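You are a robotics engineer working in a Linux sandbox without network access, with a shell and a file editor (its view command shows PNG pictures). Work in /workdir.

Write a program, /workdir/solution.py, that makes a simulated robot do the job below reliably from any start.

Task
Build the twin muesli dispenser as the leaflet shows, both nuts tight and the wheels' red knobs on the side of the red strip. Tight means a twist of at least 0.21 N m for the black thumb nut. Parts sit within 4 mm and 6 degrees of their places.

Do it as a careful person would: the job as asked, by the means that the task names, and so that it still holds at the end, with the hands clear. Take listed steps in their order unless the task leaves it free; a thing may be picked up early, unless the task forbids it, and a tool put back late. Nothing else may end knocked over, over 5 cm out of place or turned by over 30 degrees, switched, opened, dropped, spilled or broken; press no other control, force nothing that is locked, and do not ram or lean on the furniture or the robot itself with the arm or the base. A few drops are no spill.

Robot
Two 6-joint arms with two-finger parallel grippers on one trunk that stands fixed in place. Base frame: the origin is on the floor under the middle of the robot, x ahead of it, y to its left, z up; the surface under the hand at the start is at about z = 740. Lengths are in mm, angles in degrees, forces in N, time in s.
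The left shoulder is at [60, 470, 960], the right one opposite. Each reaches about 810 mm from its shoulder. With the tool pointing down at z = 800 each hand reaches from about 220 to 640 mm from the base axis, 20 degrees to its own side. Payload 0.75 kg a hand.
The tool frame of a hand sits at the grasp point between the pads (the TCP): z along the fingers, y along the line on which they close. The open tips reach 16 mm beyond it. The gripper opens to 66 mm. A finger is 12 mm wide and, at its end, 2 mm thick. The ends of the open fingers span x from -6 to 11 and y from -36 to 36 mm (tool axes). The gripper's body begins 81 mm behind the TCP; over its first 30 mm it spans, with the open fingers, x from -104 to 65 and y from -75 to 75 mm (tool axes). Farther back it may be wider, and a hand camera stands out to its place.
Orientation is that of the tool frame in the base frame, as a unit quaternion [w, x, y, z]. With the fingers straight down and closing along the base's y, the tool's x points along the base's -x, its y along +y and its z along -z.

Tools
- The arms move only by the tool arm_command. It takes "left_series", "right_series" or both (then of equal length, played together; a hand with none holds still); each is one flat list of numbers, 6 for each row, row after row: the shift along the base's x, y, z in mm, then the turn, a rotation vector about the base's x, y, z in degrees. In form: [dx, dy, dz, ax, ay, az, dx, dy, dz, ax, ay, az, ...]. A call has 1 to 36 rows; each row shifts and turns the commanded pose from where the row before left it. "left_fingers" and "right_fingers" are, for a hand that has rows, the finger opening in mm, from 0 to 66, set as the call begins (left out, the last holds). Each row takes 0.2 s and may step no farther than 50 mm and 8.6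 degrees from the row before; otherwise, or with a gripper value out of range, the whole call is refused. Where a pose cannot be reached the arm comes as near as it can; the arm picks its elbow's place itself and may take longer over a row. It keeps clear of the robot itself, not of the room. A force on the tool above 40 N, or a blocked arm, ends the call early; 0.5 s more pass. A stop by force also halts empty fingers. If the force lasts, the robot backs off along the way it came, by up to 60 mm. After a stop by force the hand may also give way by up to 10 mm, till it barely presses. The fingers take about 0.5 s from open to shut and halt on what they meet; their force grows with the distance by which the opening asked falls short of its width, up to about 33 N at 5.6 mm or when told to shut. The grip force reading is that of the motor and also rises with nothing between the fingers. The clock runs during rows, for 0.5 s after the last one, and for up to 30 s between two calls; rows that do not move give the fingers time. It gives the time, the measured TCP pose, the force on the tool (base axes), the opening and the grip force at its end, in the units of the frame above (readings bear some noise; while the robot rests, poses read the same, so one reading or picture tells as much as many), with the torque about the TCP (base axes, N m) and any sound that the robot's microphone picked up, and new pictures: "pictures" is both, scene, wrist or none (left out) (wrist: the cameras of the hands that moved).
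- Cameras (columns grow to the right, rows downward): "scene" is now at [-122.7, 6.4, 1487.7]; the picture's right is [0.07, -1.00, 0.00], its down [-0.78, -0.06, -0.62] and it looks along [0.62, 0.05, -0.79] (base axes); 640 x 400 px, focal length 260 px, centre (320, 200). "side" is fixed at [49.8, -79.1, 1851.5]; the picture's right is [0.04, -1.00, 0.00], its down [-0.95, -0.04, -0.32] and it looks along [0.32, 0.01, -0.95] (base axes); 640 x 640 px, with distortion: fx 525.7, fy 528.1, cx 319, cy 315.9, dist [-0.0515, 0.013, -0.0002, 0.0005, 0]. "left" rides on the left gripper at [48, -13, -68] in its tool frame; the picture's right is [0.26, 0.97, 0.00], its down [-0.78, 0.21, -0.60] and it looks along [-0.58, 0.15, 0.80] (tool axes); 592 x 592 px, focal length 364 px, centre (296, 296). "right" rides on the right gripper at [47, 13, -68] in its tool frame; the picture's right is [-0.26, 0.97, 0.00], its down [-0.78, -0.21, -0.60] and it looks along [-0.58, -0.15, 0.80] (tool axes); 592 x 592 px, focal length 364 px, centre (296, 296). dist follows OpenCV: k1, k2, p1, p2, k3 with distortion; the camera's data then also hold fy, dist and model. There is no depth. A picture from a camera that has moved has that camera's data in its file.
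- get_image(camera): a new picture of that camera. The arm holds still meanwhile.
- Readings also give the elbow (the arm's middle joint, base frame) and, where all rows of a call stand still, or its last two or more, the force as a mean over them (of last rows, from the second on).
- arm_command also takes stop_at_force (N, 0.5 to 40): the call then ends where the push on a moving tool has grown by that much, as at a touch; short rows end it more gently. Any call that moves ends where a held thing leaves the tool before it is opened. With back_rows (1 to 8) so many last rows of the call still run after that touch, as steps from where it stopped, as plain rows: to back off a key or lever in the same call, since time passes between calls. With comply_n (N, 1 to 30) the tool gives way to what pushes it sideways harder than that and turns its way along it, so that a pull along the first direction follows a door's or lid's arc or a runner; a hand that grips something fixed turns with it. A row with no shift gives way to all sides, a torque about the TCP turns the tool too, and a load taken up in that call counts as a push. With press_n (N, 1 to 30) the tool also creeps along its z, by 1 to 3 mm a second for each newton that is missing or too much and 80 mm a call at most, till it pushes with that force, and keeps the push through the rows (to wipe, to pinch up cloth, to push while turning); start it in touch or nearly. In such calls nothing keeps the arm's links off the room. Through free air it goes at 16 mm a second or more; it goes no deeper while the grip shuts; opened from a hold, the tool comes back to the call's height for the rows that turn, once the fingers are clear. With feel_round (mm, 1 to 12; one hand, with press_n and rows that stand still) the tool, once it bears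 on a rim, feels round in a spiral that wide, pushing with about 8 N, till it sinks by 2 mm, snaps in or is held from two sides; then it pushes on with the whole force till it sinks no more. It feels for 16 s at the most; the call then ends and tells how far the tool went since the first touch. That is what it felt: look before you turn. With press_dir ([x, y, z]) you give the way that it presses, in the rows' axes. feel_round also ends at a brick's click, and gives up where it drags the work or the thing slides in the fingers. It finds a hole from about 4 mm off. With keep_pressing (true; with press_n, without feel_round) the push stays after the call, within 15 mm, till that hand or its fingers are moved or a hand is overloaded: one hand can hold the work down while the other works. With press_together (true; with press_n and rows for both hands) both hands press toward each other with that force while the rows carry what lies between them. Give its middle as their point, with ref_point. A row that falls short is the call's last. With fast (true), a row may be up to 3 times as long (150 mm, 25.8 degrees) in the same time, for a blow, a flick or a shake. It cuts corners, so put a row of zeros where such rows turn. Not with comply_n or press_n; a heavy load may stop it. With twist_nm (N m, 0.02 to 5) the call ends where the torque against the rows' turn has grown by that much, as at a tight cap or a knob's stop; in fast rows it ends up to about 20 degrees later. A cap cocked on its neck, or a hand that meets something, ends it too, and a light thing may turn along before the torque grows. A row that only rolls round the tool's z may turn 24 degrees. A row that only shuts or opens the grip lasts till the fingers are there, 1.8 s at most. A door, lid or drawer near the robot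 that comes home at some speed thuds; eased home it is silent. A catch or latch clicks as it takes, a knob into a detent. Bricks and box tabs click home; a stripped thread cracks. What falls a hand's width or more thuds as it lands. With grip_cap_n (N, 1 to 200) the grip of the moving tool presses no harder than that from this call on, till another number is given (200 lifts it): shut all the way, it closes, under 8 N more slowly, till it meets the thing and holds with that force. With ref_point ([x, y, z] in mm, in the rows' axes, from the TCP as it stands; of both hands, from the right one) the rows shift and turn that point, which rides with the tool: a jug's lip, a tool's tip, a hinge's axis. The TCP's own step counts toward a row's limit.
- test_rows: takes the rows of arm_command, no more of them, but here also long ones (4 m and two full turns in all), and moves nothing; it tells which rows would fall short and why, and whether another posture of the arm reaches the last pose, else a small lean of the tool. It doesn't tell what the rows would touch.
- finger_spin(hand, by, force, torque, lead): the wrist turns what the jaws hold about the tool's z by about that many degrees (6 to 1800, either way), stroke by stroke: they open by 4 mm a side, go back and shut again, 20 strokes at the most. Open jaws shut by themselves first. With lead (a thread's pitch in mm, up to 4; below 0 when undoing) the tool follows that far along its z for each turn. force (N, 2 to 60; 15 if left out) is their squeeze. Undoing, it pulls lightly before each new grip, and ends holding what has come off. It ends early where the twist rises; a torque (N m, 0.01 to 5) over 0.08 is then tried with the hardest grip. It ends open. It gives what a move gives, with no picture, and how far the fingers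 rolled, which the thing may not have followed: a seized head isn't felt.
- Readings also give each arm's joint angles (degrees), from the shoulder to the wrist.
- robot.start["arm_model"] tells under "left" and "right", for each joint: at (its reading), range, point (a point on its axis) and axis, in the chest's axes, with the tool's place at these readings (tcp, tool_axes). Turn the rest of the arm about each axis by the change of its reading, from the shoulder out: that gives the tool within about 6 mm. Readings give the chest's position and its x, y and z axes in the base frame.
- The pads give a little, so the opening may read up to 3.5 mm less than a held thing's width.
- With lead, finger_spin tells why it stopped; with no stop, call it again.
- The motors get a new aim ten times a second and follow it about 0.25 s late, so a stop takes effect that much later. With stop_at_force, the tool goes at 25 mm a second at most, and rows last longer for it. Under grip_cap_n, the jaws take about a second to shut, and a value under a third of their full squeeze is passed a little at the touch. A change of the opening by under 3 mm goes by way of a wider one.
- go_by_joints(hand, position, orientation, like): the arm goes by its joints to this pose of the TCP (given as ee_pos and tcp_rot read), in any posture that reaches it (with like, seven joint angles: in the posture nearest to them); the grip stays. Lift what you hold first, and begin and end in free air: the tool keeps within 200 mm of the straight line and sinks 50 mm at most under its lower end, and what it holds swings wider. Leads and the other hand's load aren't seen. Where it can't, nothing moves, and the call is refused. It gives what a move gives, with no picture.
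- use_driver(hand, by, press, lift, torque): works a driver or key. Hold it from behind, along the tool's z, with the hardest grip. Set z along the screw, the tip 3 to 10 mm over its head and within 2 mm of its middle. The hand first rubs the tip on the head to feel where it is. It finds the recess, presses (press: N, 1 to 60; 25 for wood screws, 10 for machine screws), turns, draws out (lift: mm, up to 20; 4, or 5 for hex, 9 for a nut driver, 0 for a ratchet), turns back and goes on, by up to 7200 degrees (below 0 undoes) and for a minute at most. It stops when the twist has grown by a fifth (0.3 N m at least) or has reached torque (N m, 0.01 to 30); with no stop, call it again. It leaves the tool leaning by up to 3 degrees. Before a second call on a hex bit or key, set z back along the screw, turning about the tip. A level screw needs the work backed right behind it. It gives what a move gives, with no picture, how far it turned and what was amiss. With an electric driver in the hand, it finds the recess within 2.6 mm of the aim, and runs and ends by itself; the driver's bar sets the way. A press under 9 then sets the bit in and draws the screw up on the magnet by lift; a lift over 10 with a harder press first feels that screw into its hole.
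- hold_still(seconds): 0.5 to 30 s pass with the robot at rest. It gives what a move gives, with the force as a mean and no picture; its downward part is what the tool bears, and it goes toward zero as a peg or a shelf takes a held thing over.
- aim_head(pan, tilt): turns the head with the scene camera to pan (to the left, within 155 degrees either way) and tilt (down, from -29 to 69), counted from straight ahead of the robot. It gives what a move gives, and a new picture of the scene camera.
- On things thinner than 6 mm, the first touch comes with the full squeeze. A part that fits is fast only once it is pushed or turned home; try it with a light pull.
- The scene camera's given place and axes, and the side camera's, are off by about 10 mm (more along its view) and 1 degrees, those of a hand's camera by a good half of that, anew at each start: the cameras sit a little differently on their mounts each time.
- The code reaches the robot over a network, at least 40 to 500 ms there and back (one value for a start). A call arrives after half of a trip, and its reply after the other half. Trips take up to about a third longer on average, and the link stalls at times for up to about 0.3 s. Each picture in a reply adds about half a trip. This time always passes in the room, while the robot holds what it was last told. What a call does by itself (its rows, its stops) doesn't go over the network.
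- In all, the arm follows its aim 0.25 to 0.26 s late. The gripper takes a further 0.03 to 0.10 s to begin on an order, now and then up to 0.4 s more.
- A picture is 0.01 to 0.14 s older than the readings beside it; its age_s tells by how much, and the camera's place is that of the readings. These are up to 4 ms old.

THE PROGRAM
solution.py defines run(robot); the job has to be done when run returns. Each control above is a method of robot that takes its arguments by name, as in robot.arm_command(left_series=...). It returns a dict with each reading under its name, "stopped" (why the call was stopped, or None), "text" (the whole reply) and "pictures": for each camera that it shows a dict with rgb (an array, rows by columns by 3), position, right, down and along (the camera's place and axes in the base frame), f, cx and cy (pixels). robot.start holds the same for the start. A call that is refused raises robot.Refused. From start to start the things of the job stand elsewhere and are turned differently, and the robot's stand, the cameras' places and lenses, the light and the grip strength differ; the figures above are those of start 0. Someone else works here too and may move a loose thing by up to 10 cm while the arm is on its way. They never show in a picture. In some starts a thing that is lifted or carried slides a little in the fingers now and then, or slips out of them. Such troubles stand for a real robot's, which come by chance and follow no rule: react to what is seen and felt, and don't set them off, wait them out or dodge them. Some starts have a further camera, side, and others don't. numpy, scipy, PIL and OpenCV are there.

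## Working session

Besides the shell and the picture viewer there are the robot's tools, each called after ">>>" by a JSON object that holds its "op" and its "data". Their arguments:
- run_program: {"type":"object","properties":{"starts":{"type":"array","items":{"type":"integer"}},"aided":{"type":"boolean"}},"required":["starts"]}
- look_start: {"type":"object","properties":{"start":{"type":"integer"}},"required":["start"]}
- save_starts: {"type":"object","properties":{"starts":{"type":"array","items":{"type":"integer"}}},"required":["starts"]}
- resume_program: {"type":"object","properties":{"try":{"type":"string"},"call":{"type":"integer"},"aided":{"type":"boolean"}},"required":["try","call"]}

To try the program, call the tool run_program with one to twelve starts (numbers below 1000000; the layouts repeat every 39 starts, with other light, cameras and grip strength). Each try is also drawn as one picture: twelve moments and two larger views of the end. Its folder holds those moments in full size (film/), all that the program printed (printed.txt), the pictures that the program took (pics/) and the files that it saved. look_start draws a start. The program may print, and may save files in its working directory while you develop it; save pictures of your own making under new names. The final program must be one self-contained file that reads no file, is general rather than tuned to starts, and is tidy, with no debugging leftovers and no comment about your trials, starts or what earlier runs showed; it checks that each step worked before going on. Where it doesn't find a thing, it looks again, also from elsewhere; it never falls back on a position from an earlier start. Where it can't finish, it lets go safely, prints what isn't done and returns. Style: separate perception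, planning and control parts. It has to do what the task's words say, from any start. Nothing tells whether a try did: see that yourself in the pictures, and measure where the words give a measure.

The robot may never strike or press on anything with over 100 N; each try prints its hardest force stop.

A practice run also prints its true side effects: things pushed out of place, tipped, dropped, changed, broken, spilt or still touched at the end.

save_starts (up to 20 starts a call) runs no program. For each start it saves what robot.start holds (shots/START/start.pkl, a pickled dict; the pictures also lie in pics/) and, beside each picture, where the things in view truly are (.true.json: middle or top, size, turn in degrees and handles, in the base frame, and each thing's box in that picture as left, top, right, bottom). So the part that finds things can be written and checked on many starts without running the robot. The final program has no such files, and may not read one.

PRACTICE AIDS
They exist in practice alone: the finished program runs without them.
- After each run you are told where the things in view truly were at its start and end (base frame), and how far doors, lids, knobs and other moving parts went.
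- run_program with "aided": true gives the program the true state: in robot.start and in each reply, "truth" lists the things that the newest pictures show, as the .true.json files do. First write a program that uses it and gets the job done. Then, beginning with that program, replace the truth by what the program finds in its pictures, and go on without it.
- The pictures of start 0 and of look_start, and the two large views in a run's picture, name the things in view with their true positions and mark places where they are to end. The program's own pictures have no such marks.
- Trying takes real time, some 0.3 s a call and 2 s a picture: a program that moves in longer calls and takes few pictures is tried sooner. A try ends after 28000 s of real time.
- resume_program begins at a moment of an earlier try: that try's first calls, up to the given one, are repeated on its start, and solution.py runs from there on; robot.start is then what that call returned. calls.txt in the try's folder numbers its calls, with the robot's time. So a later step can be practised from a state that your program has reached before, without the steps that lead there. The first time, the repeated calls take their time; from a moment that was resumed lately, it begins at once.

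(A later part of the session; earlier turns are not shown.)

>>> {"op": "run_program", "data": {"starts": [1000,1003,1006,1009,1012,1015,1018,1021,1024,1027,1030,1033]}}

```text
start 1000: the program ran to its end; ended at 1285 s after 440 calls; force stops 0; side effects: none; picture: runs/026_start1000/film.png
truly, at the start (base frame, mm): dispenser base middle [477.0, 114.0, 801.0], turned -94.0 degrees; wooden yoke middle [311.0, 141.0, 745.0], turned -97.0 degrees; portion cup middle [492.0, 343.0, 761.0], turned -64.0 degrees; black pillar middle [577.0, 105.0, 780.0], turned -73.0 degrees; wheel chamber middle [342.0, 511.0, 777.0], turned -112.0 degrees; paddle wheel middle [348.0, 369.0, 758.0], turned -96.0 degrees; clear hopper middle [651.0, 484.0, 794.0], turned -90.0 degrees; hopper lid middle [514.0, 509.0, 756.0], turned 138.0 degrees; portion cup middle [315.0, -145.0, 761.0], turned -110.0 degrees; black pillar middle [615.0, 55.0, 780.0], turned 30.0 degrees; wheel chamber middle [598.0, -60.0, 777.0], turned 84.0 degrees; paddle wheel middle [654.0, -157.0, 758.0], turned 108.0 degrees; clear hopper middle [531.0, -404.0, 794.0], turned -156.0 degrees; hopper lid middle [347.0, -360.0, 756.0], turned 42.0 degrees; black thumb nut middle [606.0, 241.0, 748.0], turned -102.0 degrees; black thumb nut middle [545.0, -172.0, 748.0], turned 21.0 degrees
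truly, at the end (base frame, mm): dispenser base middle [478.0, 113.0, 801.0], turned -93.0 degrees; wooden yoke middle [478.0, 113.0, 839.0], turned -93.0 degrees; portion cup middle [481.0, 163.0, 775.0], turned -87.0 degrees; black pillar middle [486.0, 248.0, 794.0], turned -45.0 degrees; wheel chamber middle [481.0, 163.0, 869.0], turned -93.0 degrees; paddle wheel middle [472.0, 162.0, 872.0], turned -93.0 degrees; clear hopper middle [481.0, 162.0, 952.0], turned -93.0 degrees; hopper lid middle [482.0, 162.0, 1014.0], turned 96.0 degrees; portion cup middle [477.0, 62.0, 775.0], turned -53.0 degrees; black pillar middle [472.0, -22.0, 794.0], turned 37.0 degrees; wheel chamber middle [476.0, 63.0, 869.0], turned 87.0 degrees; paddle wheel middle [467.0, 64.0, 872.0], turned -93.0 degrees; clear hopper middle [477.0, 63.0, 952.0], turned -3.0 degrees; hopper lid middle [477.0, 63.0, 1014.0], turned 169.0 degrees; black thumb nut middle [485.0, 248.0, 852.0], turned -82.0 degrees; black thumb nut middle [471.0, -22.0, 852.0], turned -65.0 degrees
The dispenser is built.

start 1003: the program ran to its end; ended at 1126 s after 377 calls; force stops 0; side effects: none; picture: runs/026_start1003/film.png
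truly, at the start (base frame, mm): dispenser base middle [432.0, -7.0, 801.0], turned -90.0 degrees; wooden yoke middle [284.0, -40.0, 745.0], turned -79.0 degrees; portion cup middle [304.0, 182.0, 761.0], turned -2.0 degrees; black pillar middle [559.0, 231.0, 780.0], turned 162.0 degrees; wheel chamber middle [497.0, 273.0, 777.0], turned -6.0 degrees; paddle wheel middle [304.0, 279.0, 758.0], turned 155.0 degrees; clear hopper middle [677.0, 366.0, 794.0], turned 66.0 degrees; hopper lid middle [459.0, 490.0, 756.0], turned 140.0 degrees; portion cup middle [440.0, -492.0, 761.0], turned -75.0 degrees; black pillar middle [507.0, -193.0, 780.0], turned 91.0 degrees; wheel chamber middle [608.0, -258.0, 777.0], turned -38.0 degrees; paddle wheel middle [607.0, -381.0, 758.0], turned -57.0 degrees; clear hopper middle [416.0, -283.0, 794.0], turned 139.0 degrees; hopper lid middle [334.0, -449.0, 756.0], turned 167.0 degrees; black thumb nut middle [434.0, 341.0, 748.0], turned -160.0 degrees; black thumb nut middle [554.0, 93.0, 748.0], turned -125.0 degrees
truly, at the end (base frame, mm): dispenser base middle [431.0, -7.0, 801.0], turned -90.0 degrees; wooden yoke middle [431.0, -8.0, 839.0], turned -90.0 degrees; portion cup middle [431.0, 42.0, 775.0], turned -62.0 degrees; black pillar middle [431.0, 127.0, 794.0], turned 142.0 degrees; wheel chamber middle [431.0, 42.0, 869.0], turned 90.0 degrees; paddle wheel middle [420.0, 42.0, 872.0], turned -90.0 degrees; clear hopper middle [430.0, 42.0, 952.0], turned 0.0 degrees; hopper lid middle [430.0, 42.0, 1014.0], turned 20.0 degrees; portion cup middle [433.0, -56.0, 775.0], turned 35.0 degrees; black pillar middle [432.0, -143.0, 794.0], turned 107.0 degrees; wheel chamber middle [432.0, -57.0, 869.0], turned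 -90.0 degrees; paddle wheel middle [423.0, -57.0, 872.0], turned -90.0 degrees; clear hopper middle [432.0, -57.0, 952.0], turned -180.0 degrees; hopper lid middle [432.0, -57.0, 1014.0], turned -63.0 degrees; black thumb nut middle [432.0, 128.0, 852.0], turned 161.0 degrees; black thumb nut middle [432.0, -142.0, 852.0], turned -148.0 degrees
The dispenser is built.

start 1006: the program ran to its end; ended at 1174 s after 398 calls; force stops 0; side effects: none; picture: runs/026_start1006/film.png
truly, at the start (base frame, mm): dispenser base middle [471.0, 15.0, 801.0], turned -89.0 degrees; wooden yoke middle [329.0, 72.0, 745.0], turned -79.0 degrees; portion cup middle [373.0, 338.0, 761.0], turned -26.0 degrees; black pillar middle [573.0, 12.0, 780.0], turned -69.0 degrees; wheel chamber middle [601.0, 330.0, 777.0], turned 91.0 degrees; paddle wheel middle [491.0, 238.0, 758.0], turned 156.0 degrees; clear hopper middle [585.0, 431.0, 794.0], turned -4.0 degrees; hopper lid middle [365.0, 450.0, 756.0], turned -63.0 degrees; portion cup middle [341.0, -181.0, 761.0], turned -48.0 degrees; black pillar middle [556.0, -428.0, 780.0], turned 164.0 degrees; wheel chamber middle [531.0, -335.0, 777.0], turned 75.0 degrees; paddle wheel middle [326.0, -479.0, 758.0], turned -71.0 degrees; clear hopper middle [683.0, -267.0, 794.0], turned 24.0 degrees; hopper lid middle [419.0, -348.0, 756.0], turned -78.0 degrees; black thumb nut middle [476.0, 537.0, 748.0], turned 111.0 degrees; black thumb nut middle [546.0, -192.0, 748.0], turned -127.0 degrees
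truly, at the end (base frame, mm): dispenser base middle [470.0, 15.0, 801.0], turned -89.0 degrees; wooden yoke middle [470.0, 15.0, 839.0], turned -89.0 degrees; portion cup middle [470.0, 65.0, 775.0], turned 25.0 degrees; black pillar middle [469.0, 149.0, 794.0], turned -105.0 degrees; wheel chamber middle [470.0, 65.0, 869.0], turned 91.0 degrees; paddle wheel middle [460.0, 64.0, 872.0], turned -89.0 degrees; clear hopper middle [471.0, 65.0, 952.0], turned 1.0 degrees; hopper lid middle [471.0, 65.0, 1014.0], turned -22.0 degrees; portion cup middle [471.0, -36.0, 775.0], turned -88.0 degrees; black pillar middle [472.0, -121.0, 794.0], turned -163.0 degrees; wheel chamber middle [470.0, -36.0, 869.0], turned 91.0 degrees; paddle wheel middle [458.0, -35.0, 872.0], turned -89.0 degrees; clear hopper middle [470.0, -36.0, 952.0], turned 91.0 degrees; hopper lid middle [470.0, -36.0, 1014.0], turned -148.0 degrees; black thumb nut middle [469.0, 150.0, 852.0], turned 45.0 degrees; black thumb nut middle [472.0, -120.0, 852.0], turned 162.0 degrees
The dispenser is built.

start 1009: the program ran to its end; ended at 1249 s after 398 calls; force stops 0; side effects: none; picture: runs/026_start1009/film.png
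truly, at the start (base frame, mm): dispenser base middle [456.0, -27.0, 801.0], turned -92.0 degrees; wooden yoke middle [315.0, -75.0, 745.0], turned -96.0 degrees; portion cup middle [311.0, 141.0, 761.0], turned -88.0 degrees; black pillar middle [404.0, 319.0, 780.0], turned 85.0 degrees; wheel chamber middle [593.0, 84.0, 777.0], turned 19.0 degrees; paddle wheel middle [372.0, 231.0, 758.0], turned 122.0 degrees; clear hopper middle [658.0, 339.0, 794.0], turned 10.0 degrees; hopper lid middle [353.0, 424.0, 756.0], turned -41.0 degrees; portion cup middle [373.0, -295.0, 761.0], turned 16.0 degrees; black pillar middle [515.0, -483.0, 780.0], turned 8.0 degrees; wheel chamber middle [639.0, -308.0, 777.0], turned 61.0 degrees; paddle wheel middle [519.0, -269.0, 758.0], turned 110.0 degrees; clear hopper middle [522.0, -397.0, 794.0], turned -3.0 degrees; hopper lid middle [392.0, -453.0, 756.0], turned -118.0 degrees; black thumb nut middle [541.0, 201.0, 748.0], turned 100.0 degrees; black thumb nut middle [756.0, -392.0, 748.0], turned -14.0 degrees
truly, at the end (base frame, mm): dispenser base middle [455.0, -27.0, 801.0], turned -92.0 degrees; wooden yoke middle [456.0, -27.0, 839.0], turned -93.0 degrees; portion cup middle [458.0, 23.0, 775.0], turned -51.0 degrees; black pillar middle [461.0, 107.0, 794.0], turned 72.0 degrees; wheel chamber middle [459.0, 23.0, 869.0], turned 87.0 degrees; paddle wheel middle [449.0, 23.0, 872.0], turned -93.0 degrees; clear hopper middle [460.0, 22.0, 952.0], turned -3.0 degrees; hopper lid middle [460.0, 22.0, 1014.0], turned 26.0 degrees; portion cup middle [454.0, -76.0, 775.0], turned -27.0 degrees; black pillar middle [450.0, -162.0, 794.0], turned -28.0 degrees; wheel chamber middle [454.0, -76.0, 869.0], turned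 87.0 degrees; paddle wheel middle [444.0, -76.0, 872.0], turned -93.0 degrees; clear hopper middle [454.0, -76.0, 952.0], turned -2.0 degrees; hopper lid middle [454.0, -75.0, 1014.0], turned -151.0 degrees; black thumb nut middle [462.0, 108.0, 852.0], turned 68.0 degrees; black thumb nut middle [451.0, -162.0, 852.0], turned -91.0 degrees
The dispenser is built.

start 1012: the program ran to its end; ended at 1096 s after 393 calls; force stops 0; side effects: none; picture: runs/026_start1012/film.png
truly, at the start (base frame, mm): dispenser base middle [414.0, -24.0, 801.0], turned -92.0 degrees; wooden yoke middle [301.0, -23.0, 745.0], turned -89.0 degrees; portion cup middle [554.0, -9.0, 761.0], turned -97.0 degrees; black pillar middle [269.0, 404.0, 780.0], turned -95.0 degrees; wheel chamber middle [566.0, 342.0, 777.0], turned 130.0 degrees; paddle wheel middle [393.0, 256.0, 758.0], turned -15.0 degrees; clear hopper middle [691.0, 269.0, 794.0], turned 136.0 degrees; hopper lid middle [387.0, 373.0, 756.0], turned 17.0 degrees; portion cup middle [326.0, -283.0, 761.0], turned -87.0 degrees; black pillar middle [576.0, -409.0, 780.0], turned 141.0 degrees; wheel chamber middle [438.0, -314.0, 777.0], turned -154.0 degrees; paddle wheel middle [542.0, -269.0, 758.0], turned -38.0 degrees; clear hopper middle [668.0, -395.0, 794.0], turned 99.0 degrees; hopper lid middle [369.0, -446.0, 756.0], turned -33.0 degrees; black thumb nut middle [506.0, 228.0, 748.0], turned -69.0 degrees; black thumb nut middle [549.0, -146.0, 748.0], turned 133.0 degrees
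truly, at the end (base frame, mm): dispenser base middle [413.0, -24.0, 801.0], turned -92.0 degrees; wooden yoke middle [414.0, -24.0, 839.0], turned -92.0 degrees; portion cup middle [417.0, 26.0, 775.0], turned -109.0 degrees; black pillar middle [419.0, 111.0, 794.0], turned -126.0 degrees; wheel chamber middle [416.0, 26.0, 869.0], turned 88.0 degrees; paddle wheel middle [408.0, 25.0, 872.0], turned -92.0 degrees; clear hopper middle [417.0, 25.0, 952.0], turned 88.0 degrees; hopper lid middle [417.0, 26.0, 1014.0], turned -96.0 degrees; portion cup middle [413.0, -73.0, 775.0], turned -69.0 degrees; black pillar middle [409.0, -159.0, 794.0], turned 169.0 degrees; wheel chamber middle [412.0, -74.0, 869.0], turned -92.0 degrees; paddle wheel middle [402.0, -74.0, 872.0], turned -92.0 degrees; clear hopper middle [412.0, -74.0, 952.0], turned 178.0 degrees; hopper lid middle [412.0, -74.0, 1014.0], turned -65.0 degrees; black thumb nut middle [419.0, 111.0, 852.0], turned -131.0 degrees; black thumb nut middle [409.0, -159.0, 852.0], turned 125.0 degrees
The dispenser is built.

start 1015: the program ran to its end; ended at 1380 s after 423 calls; force stops 0; side effects: none; picture: runs/026_start1015/film.png
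truly, at the start (base frame, mm): dispenser base middle [468.0, -55.0, 801.0], turned -90.0 degrees; wooden yoke middle [337.0, 34.0, 745.0], turned -97.0 degrees; portion cup middle [580.0, 47.0, 761.0], turned 100.0 degrees; black pillar middle [595.0, 245.0, 780.0], turned -70.0 degrees; wheel chamber middle [349.0, 428.0, 777.0], turned -84.0 degrees; paddle wheel middle [353.0, 297.0, 758.0], turned 167.0 degrees; clear hopper middle [651.0, 348.0, 794.0], turned 60.0 degrees; hopper lid middle [462.0, 201.0, 756.0], turned -5.0 degrees; portion cup middle [399.0, -265.0, 761.0], turned 88.0 degrees; black pillar middle [603.0, -556.0, 780.0], turned 151.0 degrees; wheel chamber middle [509.0, -271.0, 777.0], turned 132.0 degrees; paddle wheel middle [317.0, -372.0, 758.0], turned -62.0 degrees; clear hopper middle [570.0, -449.0, 794.0], turned 28.0 degrees; hopper lid middle [405.0, -548.0, 756.0], turned -168.0 degrees; black thumb nut middle [558.0, 161.0, 748.0], turned -171.0 degrees; black thumb nut middle [600.0, -93.0, 748.0], turned -57.0 degrees
truly, at the end (base frame, mm): dispenser base middle [467.0, -55.0, 801.0], turned -90.0 degrees; wooden yoke middle [467.0, -56.0, 839.0], turned -90.0 degrees; portion cup middle [469.0, -6.0, 775.0], turned 127.0 degrees; black pillar middle [467.0, 80.0, 794.0], turned -88.0 degrees; wheel chamber middle [467.0, -5.0, 869.0], turned -90.0 degrees; paddle wheel middle [458.0, -6.0, 872.0], turned -90.0 degrees; clear hopper middle [467.0, -5.0, 952.0], turned 0.0 degrees; hopper lid middle [467.0, -6.0, 1014.0], turned 65.0 degrees; portion cup middle [469.0, -105.0, 775.0], turned 158.0 degrees; black pillar middle [468.0, -190.0, 794.0], turned -173.0 degrees; wheel chamber middle [468.0, -105.0, 869.0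], turned 91.0 degrees; paddle wheel middle [460.0, -105.0, 872.0], turned -89.0 degrees; clear hopper middle [469.0, -105.0, 952.0], turned 91.0 degrees; hopper lid middle [469.0, -105.0, 1014.0], turned -37.0 degrees; black thumb nut middle [467.0, 80.0, 852.0], turned 149.0 degrees; black thumb nut middle [469.0, -190.0, 852.0], turned -134.0 degrees
Setback: the chamber is not where it was.
The dispenser is built.

start 1018: the program ran to its end; ended at 1113 s after 383 calls; force stops 0; side effects: none; picture: runs/026_start1018/film.png
truly, at the start (base frame, mm): dispenser base middle [436.0, 26.0, 801.0], turned -89.0 degrees; wooden yoke middle [285.0, -21.0, 745.0], turned 103.0 degrees; portion cup middle [581.0, 159.0, 761.0], turned -85.0 degrees; black pillar middle [542.0, -69.0, 780.0], turned 178.0 degrees; wheel chamber middle [560.0, 43.0, 777.0], turned 9.0 degrees; paddle wheel middle [313.0, 204.0, 758.0], turned -76.0 degrees; clear hopper middle [586.0, 324.0, 794.0], turned 116.0 degrees; hopper lid middle [456.0, 376.0, 756.0], turned 6.0 degrees; portion cup middle [402.0, -234.0, 761.0], turned -57.0 degrees; black pillar middle [576.0, -170.0, 780.0], turned 67.0 degrees; wheel chamber middle [544.0, -239.0, 777.0], turned -93.0 degrees; paddle wheel middle [297.0, -331.0, 758.0], turned 46.0 degrees; clear hopper middle [523.0, -419.0, 794.0], turned -10.0 degrees; hopper lid middle [360.0, -507.0, 756.0], turned -125.0 degrees; black thumb nut middle [475.0, 241.0, 748.0], turned 90.0 degrees; black thumb nut middle [466.0, -330.0, 748.0], turned 0.0 degrees
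truly, at the end (base frame, mm): dispenser base middle [436.0, 26.0, 801.0], turned -89.0 degrees; wooden yoke middle [437.0, 25.0, 839.0], turned 91.0 degrees; portion cup middle [436.0, 75.0, 775.0], turned -114.0 degrees; black pillar middle [433.0, 160.0, 794.0], turned -102.0 degrees; wheel chamber middle [436.0, 76.0, 869.0], turned 91.0 degrees; paddle wheel middle [426.0, 76.0, 872.0], turned -89.0 degrees; clear hopper middle [436.0, 75.0, 952.0], turned 91.0 degrees; hopper lid middle [437.0, 75.0, 1014.0], turned -73.0 degrees; portion cup middle [438.0, -23.0, 775.0], turned -36.0 degrees; black pillar middle [439.0, -109.0, 794.0], turned 62.0 degrees; wheel chamber middle [438.0, -24.0, 869.0], turned -89.0 degrees; paddle wheel middle [430.0, -23.0, 872.0], turned -89.0 degrees; clear hopper middle [439.0, -23.0, 952.0], turned 1.0 degrees; hopper lid middle [439.0, -23.0, 1014.0], turned -174.0 degrees; black thumb nut middle [433.0, 161.0, 852.0], turned 103.0 degrees; black thumb nut middle [439.0, -109.0, 852.0], turned -67.0 degrees
The dispenser is built.

start 1021: the program ran to its end; ended at 1094 s after 397 calls; force stops 0; side effects: none; picture: runs/026_start1021/film.png
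truly, at the start (base frame, mm): dispenser base middle [466.0, -33.0, 801.0], turned -84.0 degrees; wooden yoke middle [320.0, -135.0, 745.0], turned 86.0 degrees; portion cup middle [328.0, 99.0, 761.0], turned -149.0 degrees; black pillar middle [435.0, 329.0, 780.0], turned 91.0 degrees; wheel chamber middle [517.0, 437.0, 777.0], turned -62.0 degrees; paddle wheel middle [354.0, 240.0, 758.0], turned -98.0 degrees; clear hopper middle [654.0, 252.0, 794.0], turned -3.0 degrees; hopper lid middle [498.0, 206.0, 756.0], turned -179.0 degrees; portion cup middle [300.0, -426.0, 761.0], turned 175.0 degrees; black pillar middle [446.0, -254.0, 780.0], turned -90.0 degrees; wheel chamber middle [526.0, -260.0, 777.0], turned -125.0 degrees; paddle wheel middle [447.0, -349.0, 758.0], turned -90.0 degrees; clear hopper middle [608.0, -552.0, 794.0], turned 47.0 degrees; hopper lid middle [441.0, -526.0, 756.0], turned -64.0 degrees; black thumb nut middle [486.0, 319.0, 748.0], turned -68.0 degrees; black thumb nut middle [627.0, -132.0, 748.0], turned -65.0 degrees
truly, at the end (base frame, mm): dispenser base middle [465.0, -34.0, 801.0], turned -84.0 degrees; wooden yoke middle [466.0, -33.0, 839.0], turned 96.0 degrees; portion cup middle [462.0, 15.0, 775.0], turned 167.0 degrees; black pillar middle [452.0, 101.0, 794.0], turned 67.0 degrees; wheel chamber middle [461.0, 16.0, 869.0], turned -84.0 degrees; paddle wheel middle [450.0, 16.0, 872.0], turned -84.0 degrees; clear hopper middle [461.0, 16.0, 952.0], turned 6.0 degrees; hopper lid middle [461.0, 15.0, 1014.0], turned -123.0 degrees; portion cup middle [471.0, -84.0, 775.0], turned -29.0 degrees; black pillar middle [479.0, -168.0, 794.0], turned -78.0 degrees; wheel chamber middle [470.0, -83.0, 869.0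], turned -84.0 degrees; paddle wheel middle [462.0, -83.0, 872.0], turned -84.0 degrees; clear hopper middle [470.0, -84.0, 952.0], turned 96.0 degrees; hopper lid middle [470.0, -83.0, 1014.0], turned 41.0 degrees; black thumb nut middle [453.0, 101.0, 852.0], turned -112.0 degrees; black thumb nut middle [479.0, -168.0, 852.0], turned -136.0 degrees
The dispenser is built.

start 1024: the program ran to its end; ended at 1454 s after 451 calls; force stops 0; side effects: none; picture: runs/026_start1024/film.png
truly, at the start (base frame, mm): dispenser base middle [519.0, -77.0, 801.0], turned 120.0 degrees; wooden yoke middle [348.0, -70.0, 745.0], turned -90.0 degrees; portion cup middle [499.0, 146.0, 761.0], turned -144.0 degrees; black pillar middle [285.0, 70.0, 780.0], turned 85.0 degrees; wheel chamber middle [592.0, 150.0, 777.0], turned -2.0 degrees; paddle wheel middle [396.0, 161.0, 758.0], turned 55.0 degrees; clear hopper middle [650.0, 371.0, 794.0], turned 169.0 degrees; hopper lid middle [440.0, 332.0, 756.0], turned -88.0 degrees; portion cup middle [433.0, -300.0, 761.0], turned -81.0 degrees; black pillar middle [516.0, -277.0, 780.0], turned -92.0 degrees; wheel chamber middle [527.0, -361.0, 777.0], turned 46.0 degrees; paddle wheel middle [572.0, -493.0, 758.0], turned -123.0 degrees; clear hopper middle [703.0, -369.0, 794.0], turned -139.0 degrees; hopper lid middle [323.0, -466.0, 756.0], turned -77.0 degrees; black thumb nut middle [301.0, 209.0, 748.0], turned 133.0 degrees; black thumb nut middle [327.0, -337.0, 748.0], turned -149.0 degrees
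truly, at the end (base frame, mm): dispenser base middle [518.0, -77.0, 801.0], turned 120.0 degrees; wooden yoke middle [517.0, -78.0, 839.0], turned -60.0 degrees; portion cup middle [494.0, -35.0, 775.0], turned 166.0 degrees; black pillar middle [450.0, 40.0, 794.0], turned 96.0 degrees; wheel chamber middle [493.0, -35.0, 869.0], turned -60.0 degrees; paddle wheel middle [504.0, -30.0, 872.0], turned 120.0 degrees; clear hopper middle [493.0, -36.0, 952.0], turned 120.0 degrees; hopper lid middle [493.0, -36.0, 1014.0], turned 132.0 degrees; portion cup middle [543.0, -119.0, 775.0], turned -111.0 degrees; black pillar middle [584.0, -194.0, 794.0], turned -62.0 degrees; wheel chamber middle [542.0, -121.0, 869.0], turned 121.0 degrees; paddle wheel middle [549.0, -116.0, 872.0], turned 122.0 degrees; clear hopper middle [541.0, -121.0, 952.0], turned -149.0 degrees; hopper lid middle [541.0, -121.0, 1014.0], turned -137.0 degrees; black thumb nut middle [450.0, 40.0, 852.0], turned -15.0 degrees; black thumb nut middle [585.0, -194.0, 852.0], turned 87.0 degrees
The dispenser is built.

start 1027: the program ran to its end; ended at 1111 s after 387 calls; force stops 0; side effects: none; picture: runs/026_start1027/film.png
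truly, at the start (base frame, mm): dispenser base middle [462.0, -53.0, 801.0], turned 93.0 degrees; wooden yoke middle [345.0, -75.0, 745.0], turned -92.0 degrees; portion cup middle [368.0, 173.0, 761.0], turned -86.0 degrees; black pillar middle [289.0, 187.0, 780.0], turned 9.0 degrees; wheel chamber middle [450.0, 291.0, 777.0], turned 54.0 degrees; paddle wheel middle [461.0, 186.0, 758.0], turned 145.0 degrees; clear hopper middle [531.0, 409.0, 794.0], turned -175.0 degrees; hopper lid middle [353.0, 272.0, 756.0], turned -1.0 degrees; portion cup middle [577.0, -340.0, 761.0], turned 60.0 degrees; black pillar middle [419.0, -344.0, 780.0], turned 23.0 degrees; wheel chamber middle [316.0, -384.0, 777.0], turned 45.0 degrees; paddle wheel middle [603.0, -60.0, 758.0], turned 149.0 degrees; clear hopper middle [637.0, -486.0, 794.0], turned -100.0 degrees; hopper lid middle [435.0, -540.0, 756.0], turned 30.0 degrees; black thumb nut middle [612.0, 39.0, 748.0], turned 26.0 degrees; black thumb nut middle [432.0, -283.0, 748.0], turned 22.0 degrees
truly, at the end (base frame, mm): dispenser base middle [462.0, -54.0, 801.0], turned 93.0 degrees; wooden yoke middle [462.0, -54.0, 839.0], turned -87.0 degrees; portion cup middle [459.0, -5.0, 775.0], turned -152.0 degrees; black pillar middle [454.0, 81.0, 794.0], turned -21.0 degrees; wheel chamber middle [459.0, -4.0, 869.0], turned -86.0 degrees; paddle wheel middle [470.0, -4.0, 872.0], turned 94.0 degrees; clear hopper middle [460.0, -4.0, 952.0], turned 94.0 degrees; hopper lid middle [460.0, -4.0, 1014.0], turned -116.0 degrees; portion cup middle [465.0, -103.0, 775.0], turned 104.0 degrees; black pillar middle [468.0, -189.0, 794.0], turned 48.0 degrees; wheel chamber middle [465.0, -103.0, 869.0], turned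 93.0 degrees; paddle wheel middle [474.0, -102.0, 872.0], turned 93.0 degrees; clear hopper middle [464.0, -102.0, 952.0], turned -87.0 degrees; hopper lid middle [465.0, -102.0, 1014.0], turned 134.0 degrees; black thumb nut middle [454.0, 81.0, 852.0], turned 45.0 degrees; black thumb nut middle [469.0, -189.0, 852.0], turned 4.0 degrees
The dispenser is built.

start 1030: the program ran to its end; ended at 1160 s after 411 calls; force stops 0; side effects: none; picture: runs/026_start1030/film.png
truly, at the start (base frame, mm): dispenser base middle [459.0, -32.0, 801.0], turned -90.0 degrees; wooden yoke middle [321.0, 37.0, 745.0], turned -83.0 degrees; portion cup middle [554.0, 359.0, 761.0], turned -45.0 degrees; black pillar middle [599.0, -127.0, 780.0], turned -89.0 degrees; wheel chamber middle [594.0, 159.0, 777.0], turned 28.0 degrees; paddle wheel middle [371.0, 289.0, 758.0], turned -67.0 degrees; clear hopper middle [488.0, 221.0, 794.0], turned -163.0 degrees; hopper lid middle [374.0, 469.0, 756.0], turned 174.0 degrees; portion cup middle [296.0, -205.0, 761.0], turned -85.0 degrees; black pillar middle [537.0, -330.0, 780.0], turned -116.0 degrees; wheel chamber middle [591.0, -201.0, 777.0], turned -37.0 degrees; paddle wheel middle [435.0, -270.0, 758.0], turned 178.0 degrees; clear hopper middle [622.0, -439.0, 794.0], turned 149.0 degrees; hopper lid middle [416.0, -480.0, 756.0], turned -24.0 degrees; black thumb nut middle [360.0, 375.0, 748.0], turned 176.0 degrees; black thumb nut middle [303.0, -483.0, 748.0], turned 105.0 degrees
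truly, at the end (base frame, mm): dispenser base middle [458.0, -32.0, 801.0], turned -90.0 degrees; wooden yoke middle [459.0, -32.0, 839.0], turned -90.0 degrees; portion cup middle [458.0, 17.0, 775.0], turned -75.0 degrees; black pillar middle [458.0, 103.0, 794.0], turned -92.0 degrees; wheel chamber middle [458.0, 19.0, 869.0], turned 90.0 degrees; paddle wheel middle [449.0, 18.0, 872.0], turned -90.0 degrees; clear hopper middle [459.0, 19.0, 952.0], turned -180.0 degrees; hopper lid middle [459.0, 19.0, 1014.0], turned -116.0 degrees; portion cup middle [459.0, -81.0, 775.0], turned -14.0 degrees; black pillar middle [459.0, -167.0, 794.0], turned -96.0 degrees; wheel chamber middle [458.0, -81.0, 869.0], turned -90.0 degrees; paddle wheel middle [449.0, -82.0, 872.0], turned -90.0 degrees; clear hopper middle [458.0, -81.0, 952.0], turned -180.0 degrees; hopper lid middle [459.0, -81.0, 1014.0], turned -43.0 degrees; black thumb nut middle [458.0, 103.0, 852.0], turned 16.0 degrees; black thumb nut middle [458.0, -167.0, 852.0], turned 125.0 degrees
The dispenser is built.

start 1033: the program ran to its end; ended at 1247 s after 406 calls; force stops 0; side effects: none; picture: runs/026_start1033/film.png
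truly, at the start (base frame, mm): dispenser base middle [469.0, -34.0, 801.0], turned -89.0 degrees; wooden yoke middle [356.0, -47.0, 745.0], turned -93.0 degrees; portion cup middle [592.0, 123.0, 761.0], turned 34.0 degrees; black pillar middle [580.0, 2.0, 780.0], turned -161.0 degrees; wheel chamber middle [679.0, 253.0, 777.0], turned 76.0 degrees; paddle wheel middle [334.0, 254.0, 758.0], turned 68.0 degrees; clear hopper middle [523.0, 228.0, 794.0], turned -9.0 degrees; hopper lid middle [596.0, 404.0, 756.0], turned -1.0 degrees; portion cup middle [386.0, -318.0, 761.0], turned -46.0 degrees; black pillar middle [470.0, -281.0, 780.0], turned 155.0 degrees; wheel chamber middle [611.0, -449.0, 777.0], turned -76.0 degrees; paddle wheel middle [318.0, -404.0, 758.0], turned -84.0 degrees; clear hopper middle [612.0, -326.0, 794.0], turned 103.0 degrees; hopper lid middle [459.0, -490.0, 756.0], turned 89.0 degrees; black thumb nut middle [331.0, 392.0, 748.0], turned 51.0 degrees; black thumb nut middle [588.0, -76.0, 748.0], turned -109.0 degrees
truly, at the end (base frame, mm): dispenser base middle [468.0, -34.0, 801.0], turned -88.0 degrees; wooden yoke middle [469.0, -33.0, 839.0], turned -88.0 degrees; portion cup middle [468.0, 15.0, 775.0], turned 6.0 degrees; black pillar middle [465.0, 101.0, 794.0], turned 156.0 degrees; wheel chamber middle [468.0, 18.0, 869.0], turned 92.0 degrees; paddle wheel middle [459.0, 17.0, 872.0], turned -88.0 degrees; clear hopper middle [468.0, 18.0, 952.0], turned 1.0 degrees; hopper lid middle [468.0, 18.0, 1014.0], turned 11.0 degrees; portion cup middle [471.0, -83.0, 775.0], turned 46.0 degrees; black pillar middle [473.0, -168.0, 794.0], turned 167.0 degrees; wheel chamber middle [471.0, -83.0, 869.0], turned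 -88.0 degrees; paddle wheel middle [461.0, -82.0, 872.0], turned -88.0 degrees; clear hopper middle [471.0, -83.0, 952.0], turned 92.0 degrees; hopper lid middle [471.0, -82.0, 1014.0], turned 72.0 degrees; black thumb nut middle [465.0, 101.0, 852.0], turned -81.0 degrees; black thumb nut middle [473.0, -169.0, 852.0], turned 115.0 degrees
The dispenser is built.
```

```bash
cd /workdir; python - <<'EOF'
import cv2,glob,numpy as np
ims=[]
for d in sorted(glob.glob('runs/026_start*')):
    f=sorted(glob.glob(d+'/pics/*_right.png'))[-1]
    im=cv2.resize(cv2.imread(f),(370,370),interpolation=cv2.INTER_AREA);cv2.putText(im,d[-4:],(5,20),0,0.7,(0,255,255),2);ims.append(im)
cv2.imwrite('tmp/end026.png',np.vstack([np.hstack(ims[i:i+4]) for i in (0,4,8)]))
EOF
cmp solution.py solution_026.py && cmp solution.py runs/026_start1000/solution.py && echo "solution.py is the one tried"; cat runs/026_start*/printed.txt | sort | uniq -c
```

```text
solution.py is the one tried
      1 Setback: the chamber is not where it was.
     12 The dispenser is built.
```

View /workdir/tmp/end026.png

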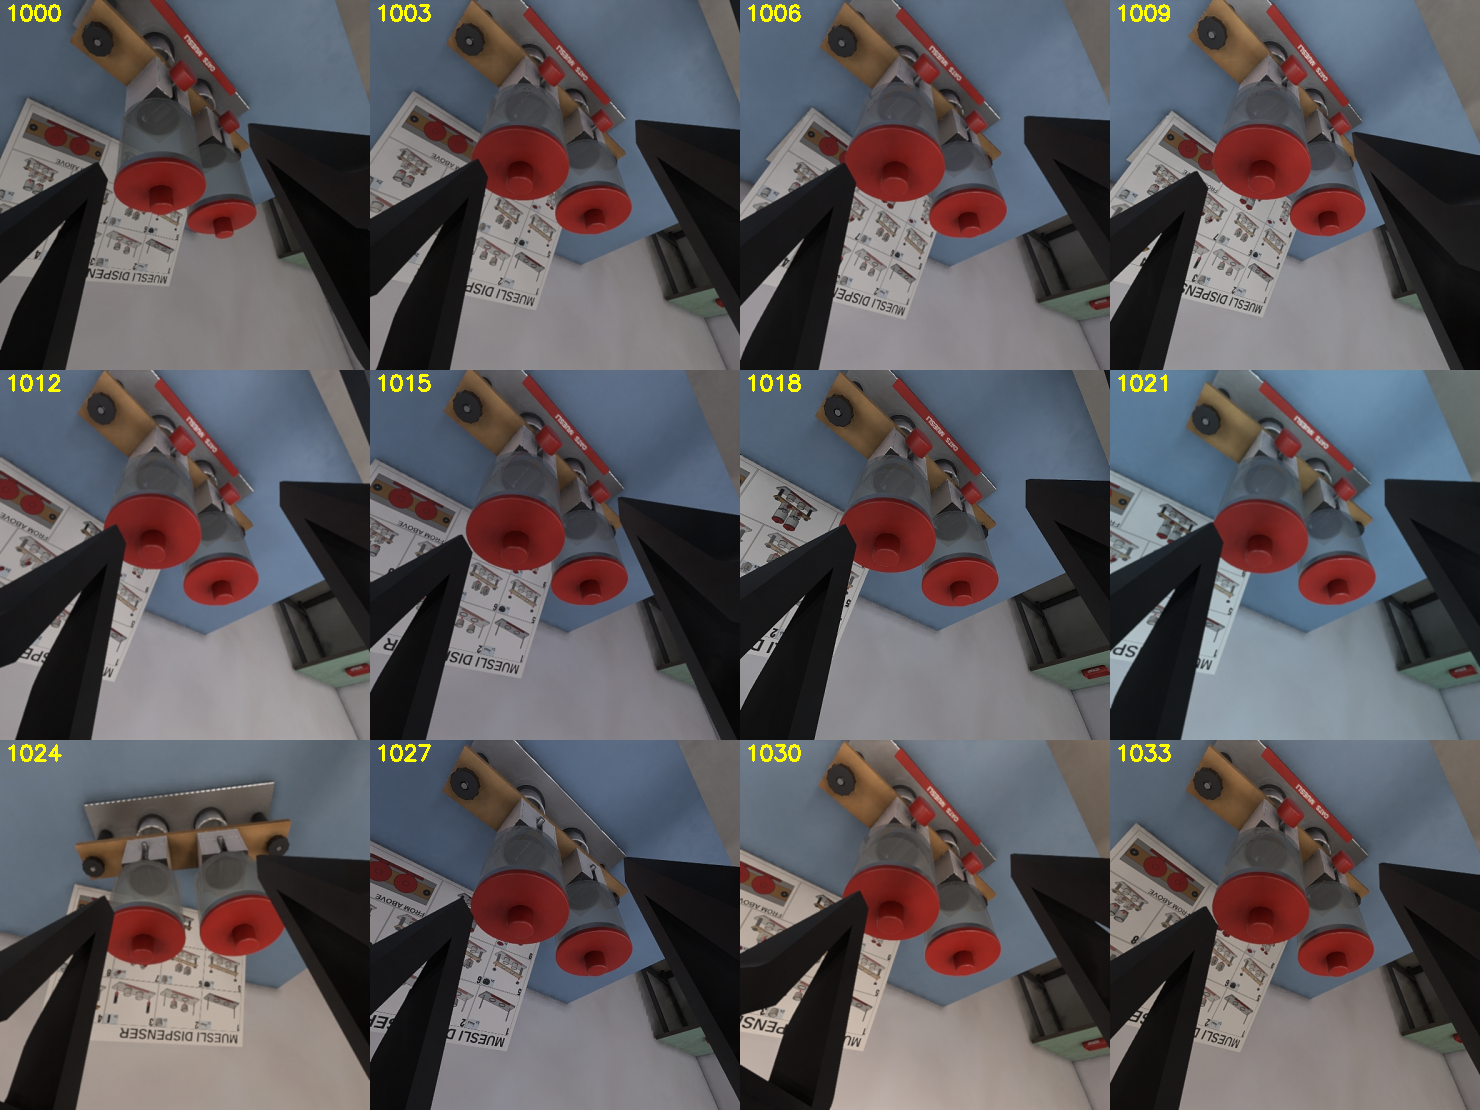

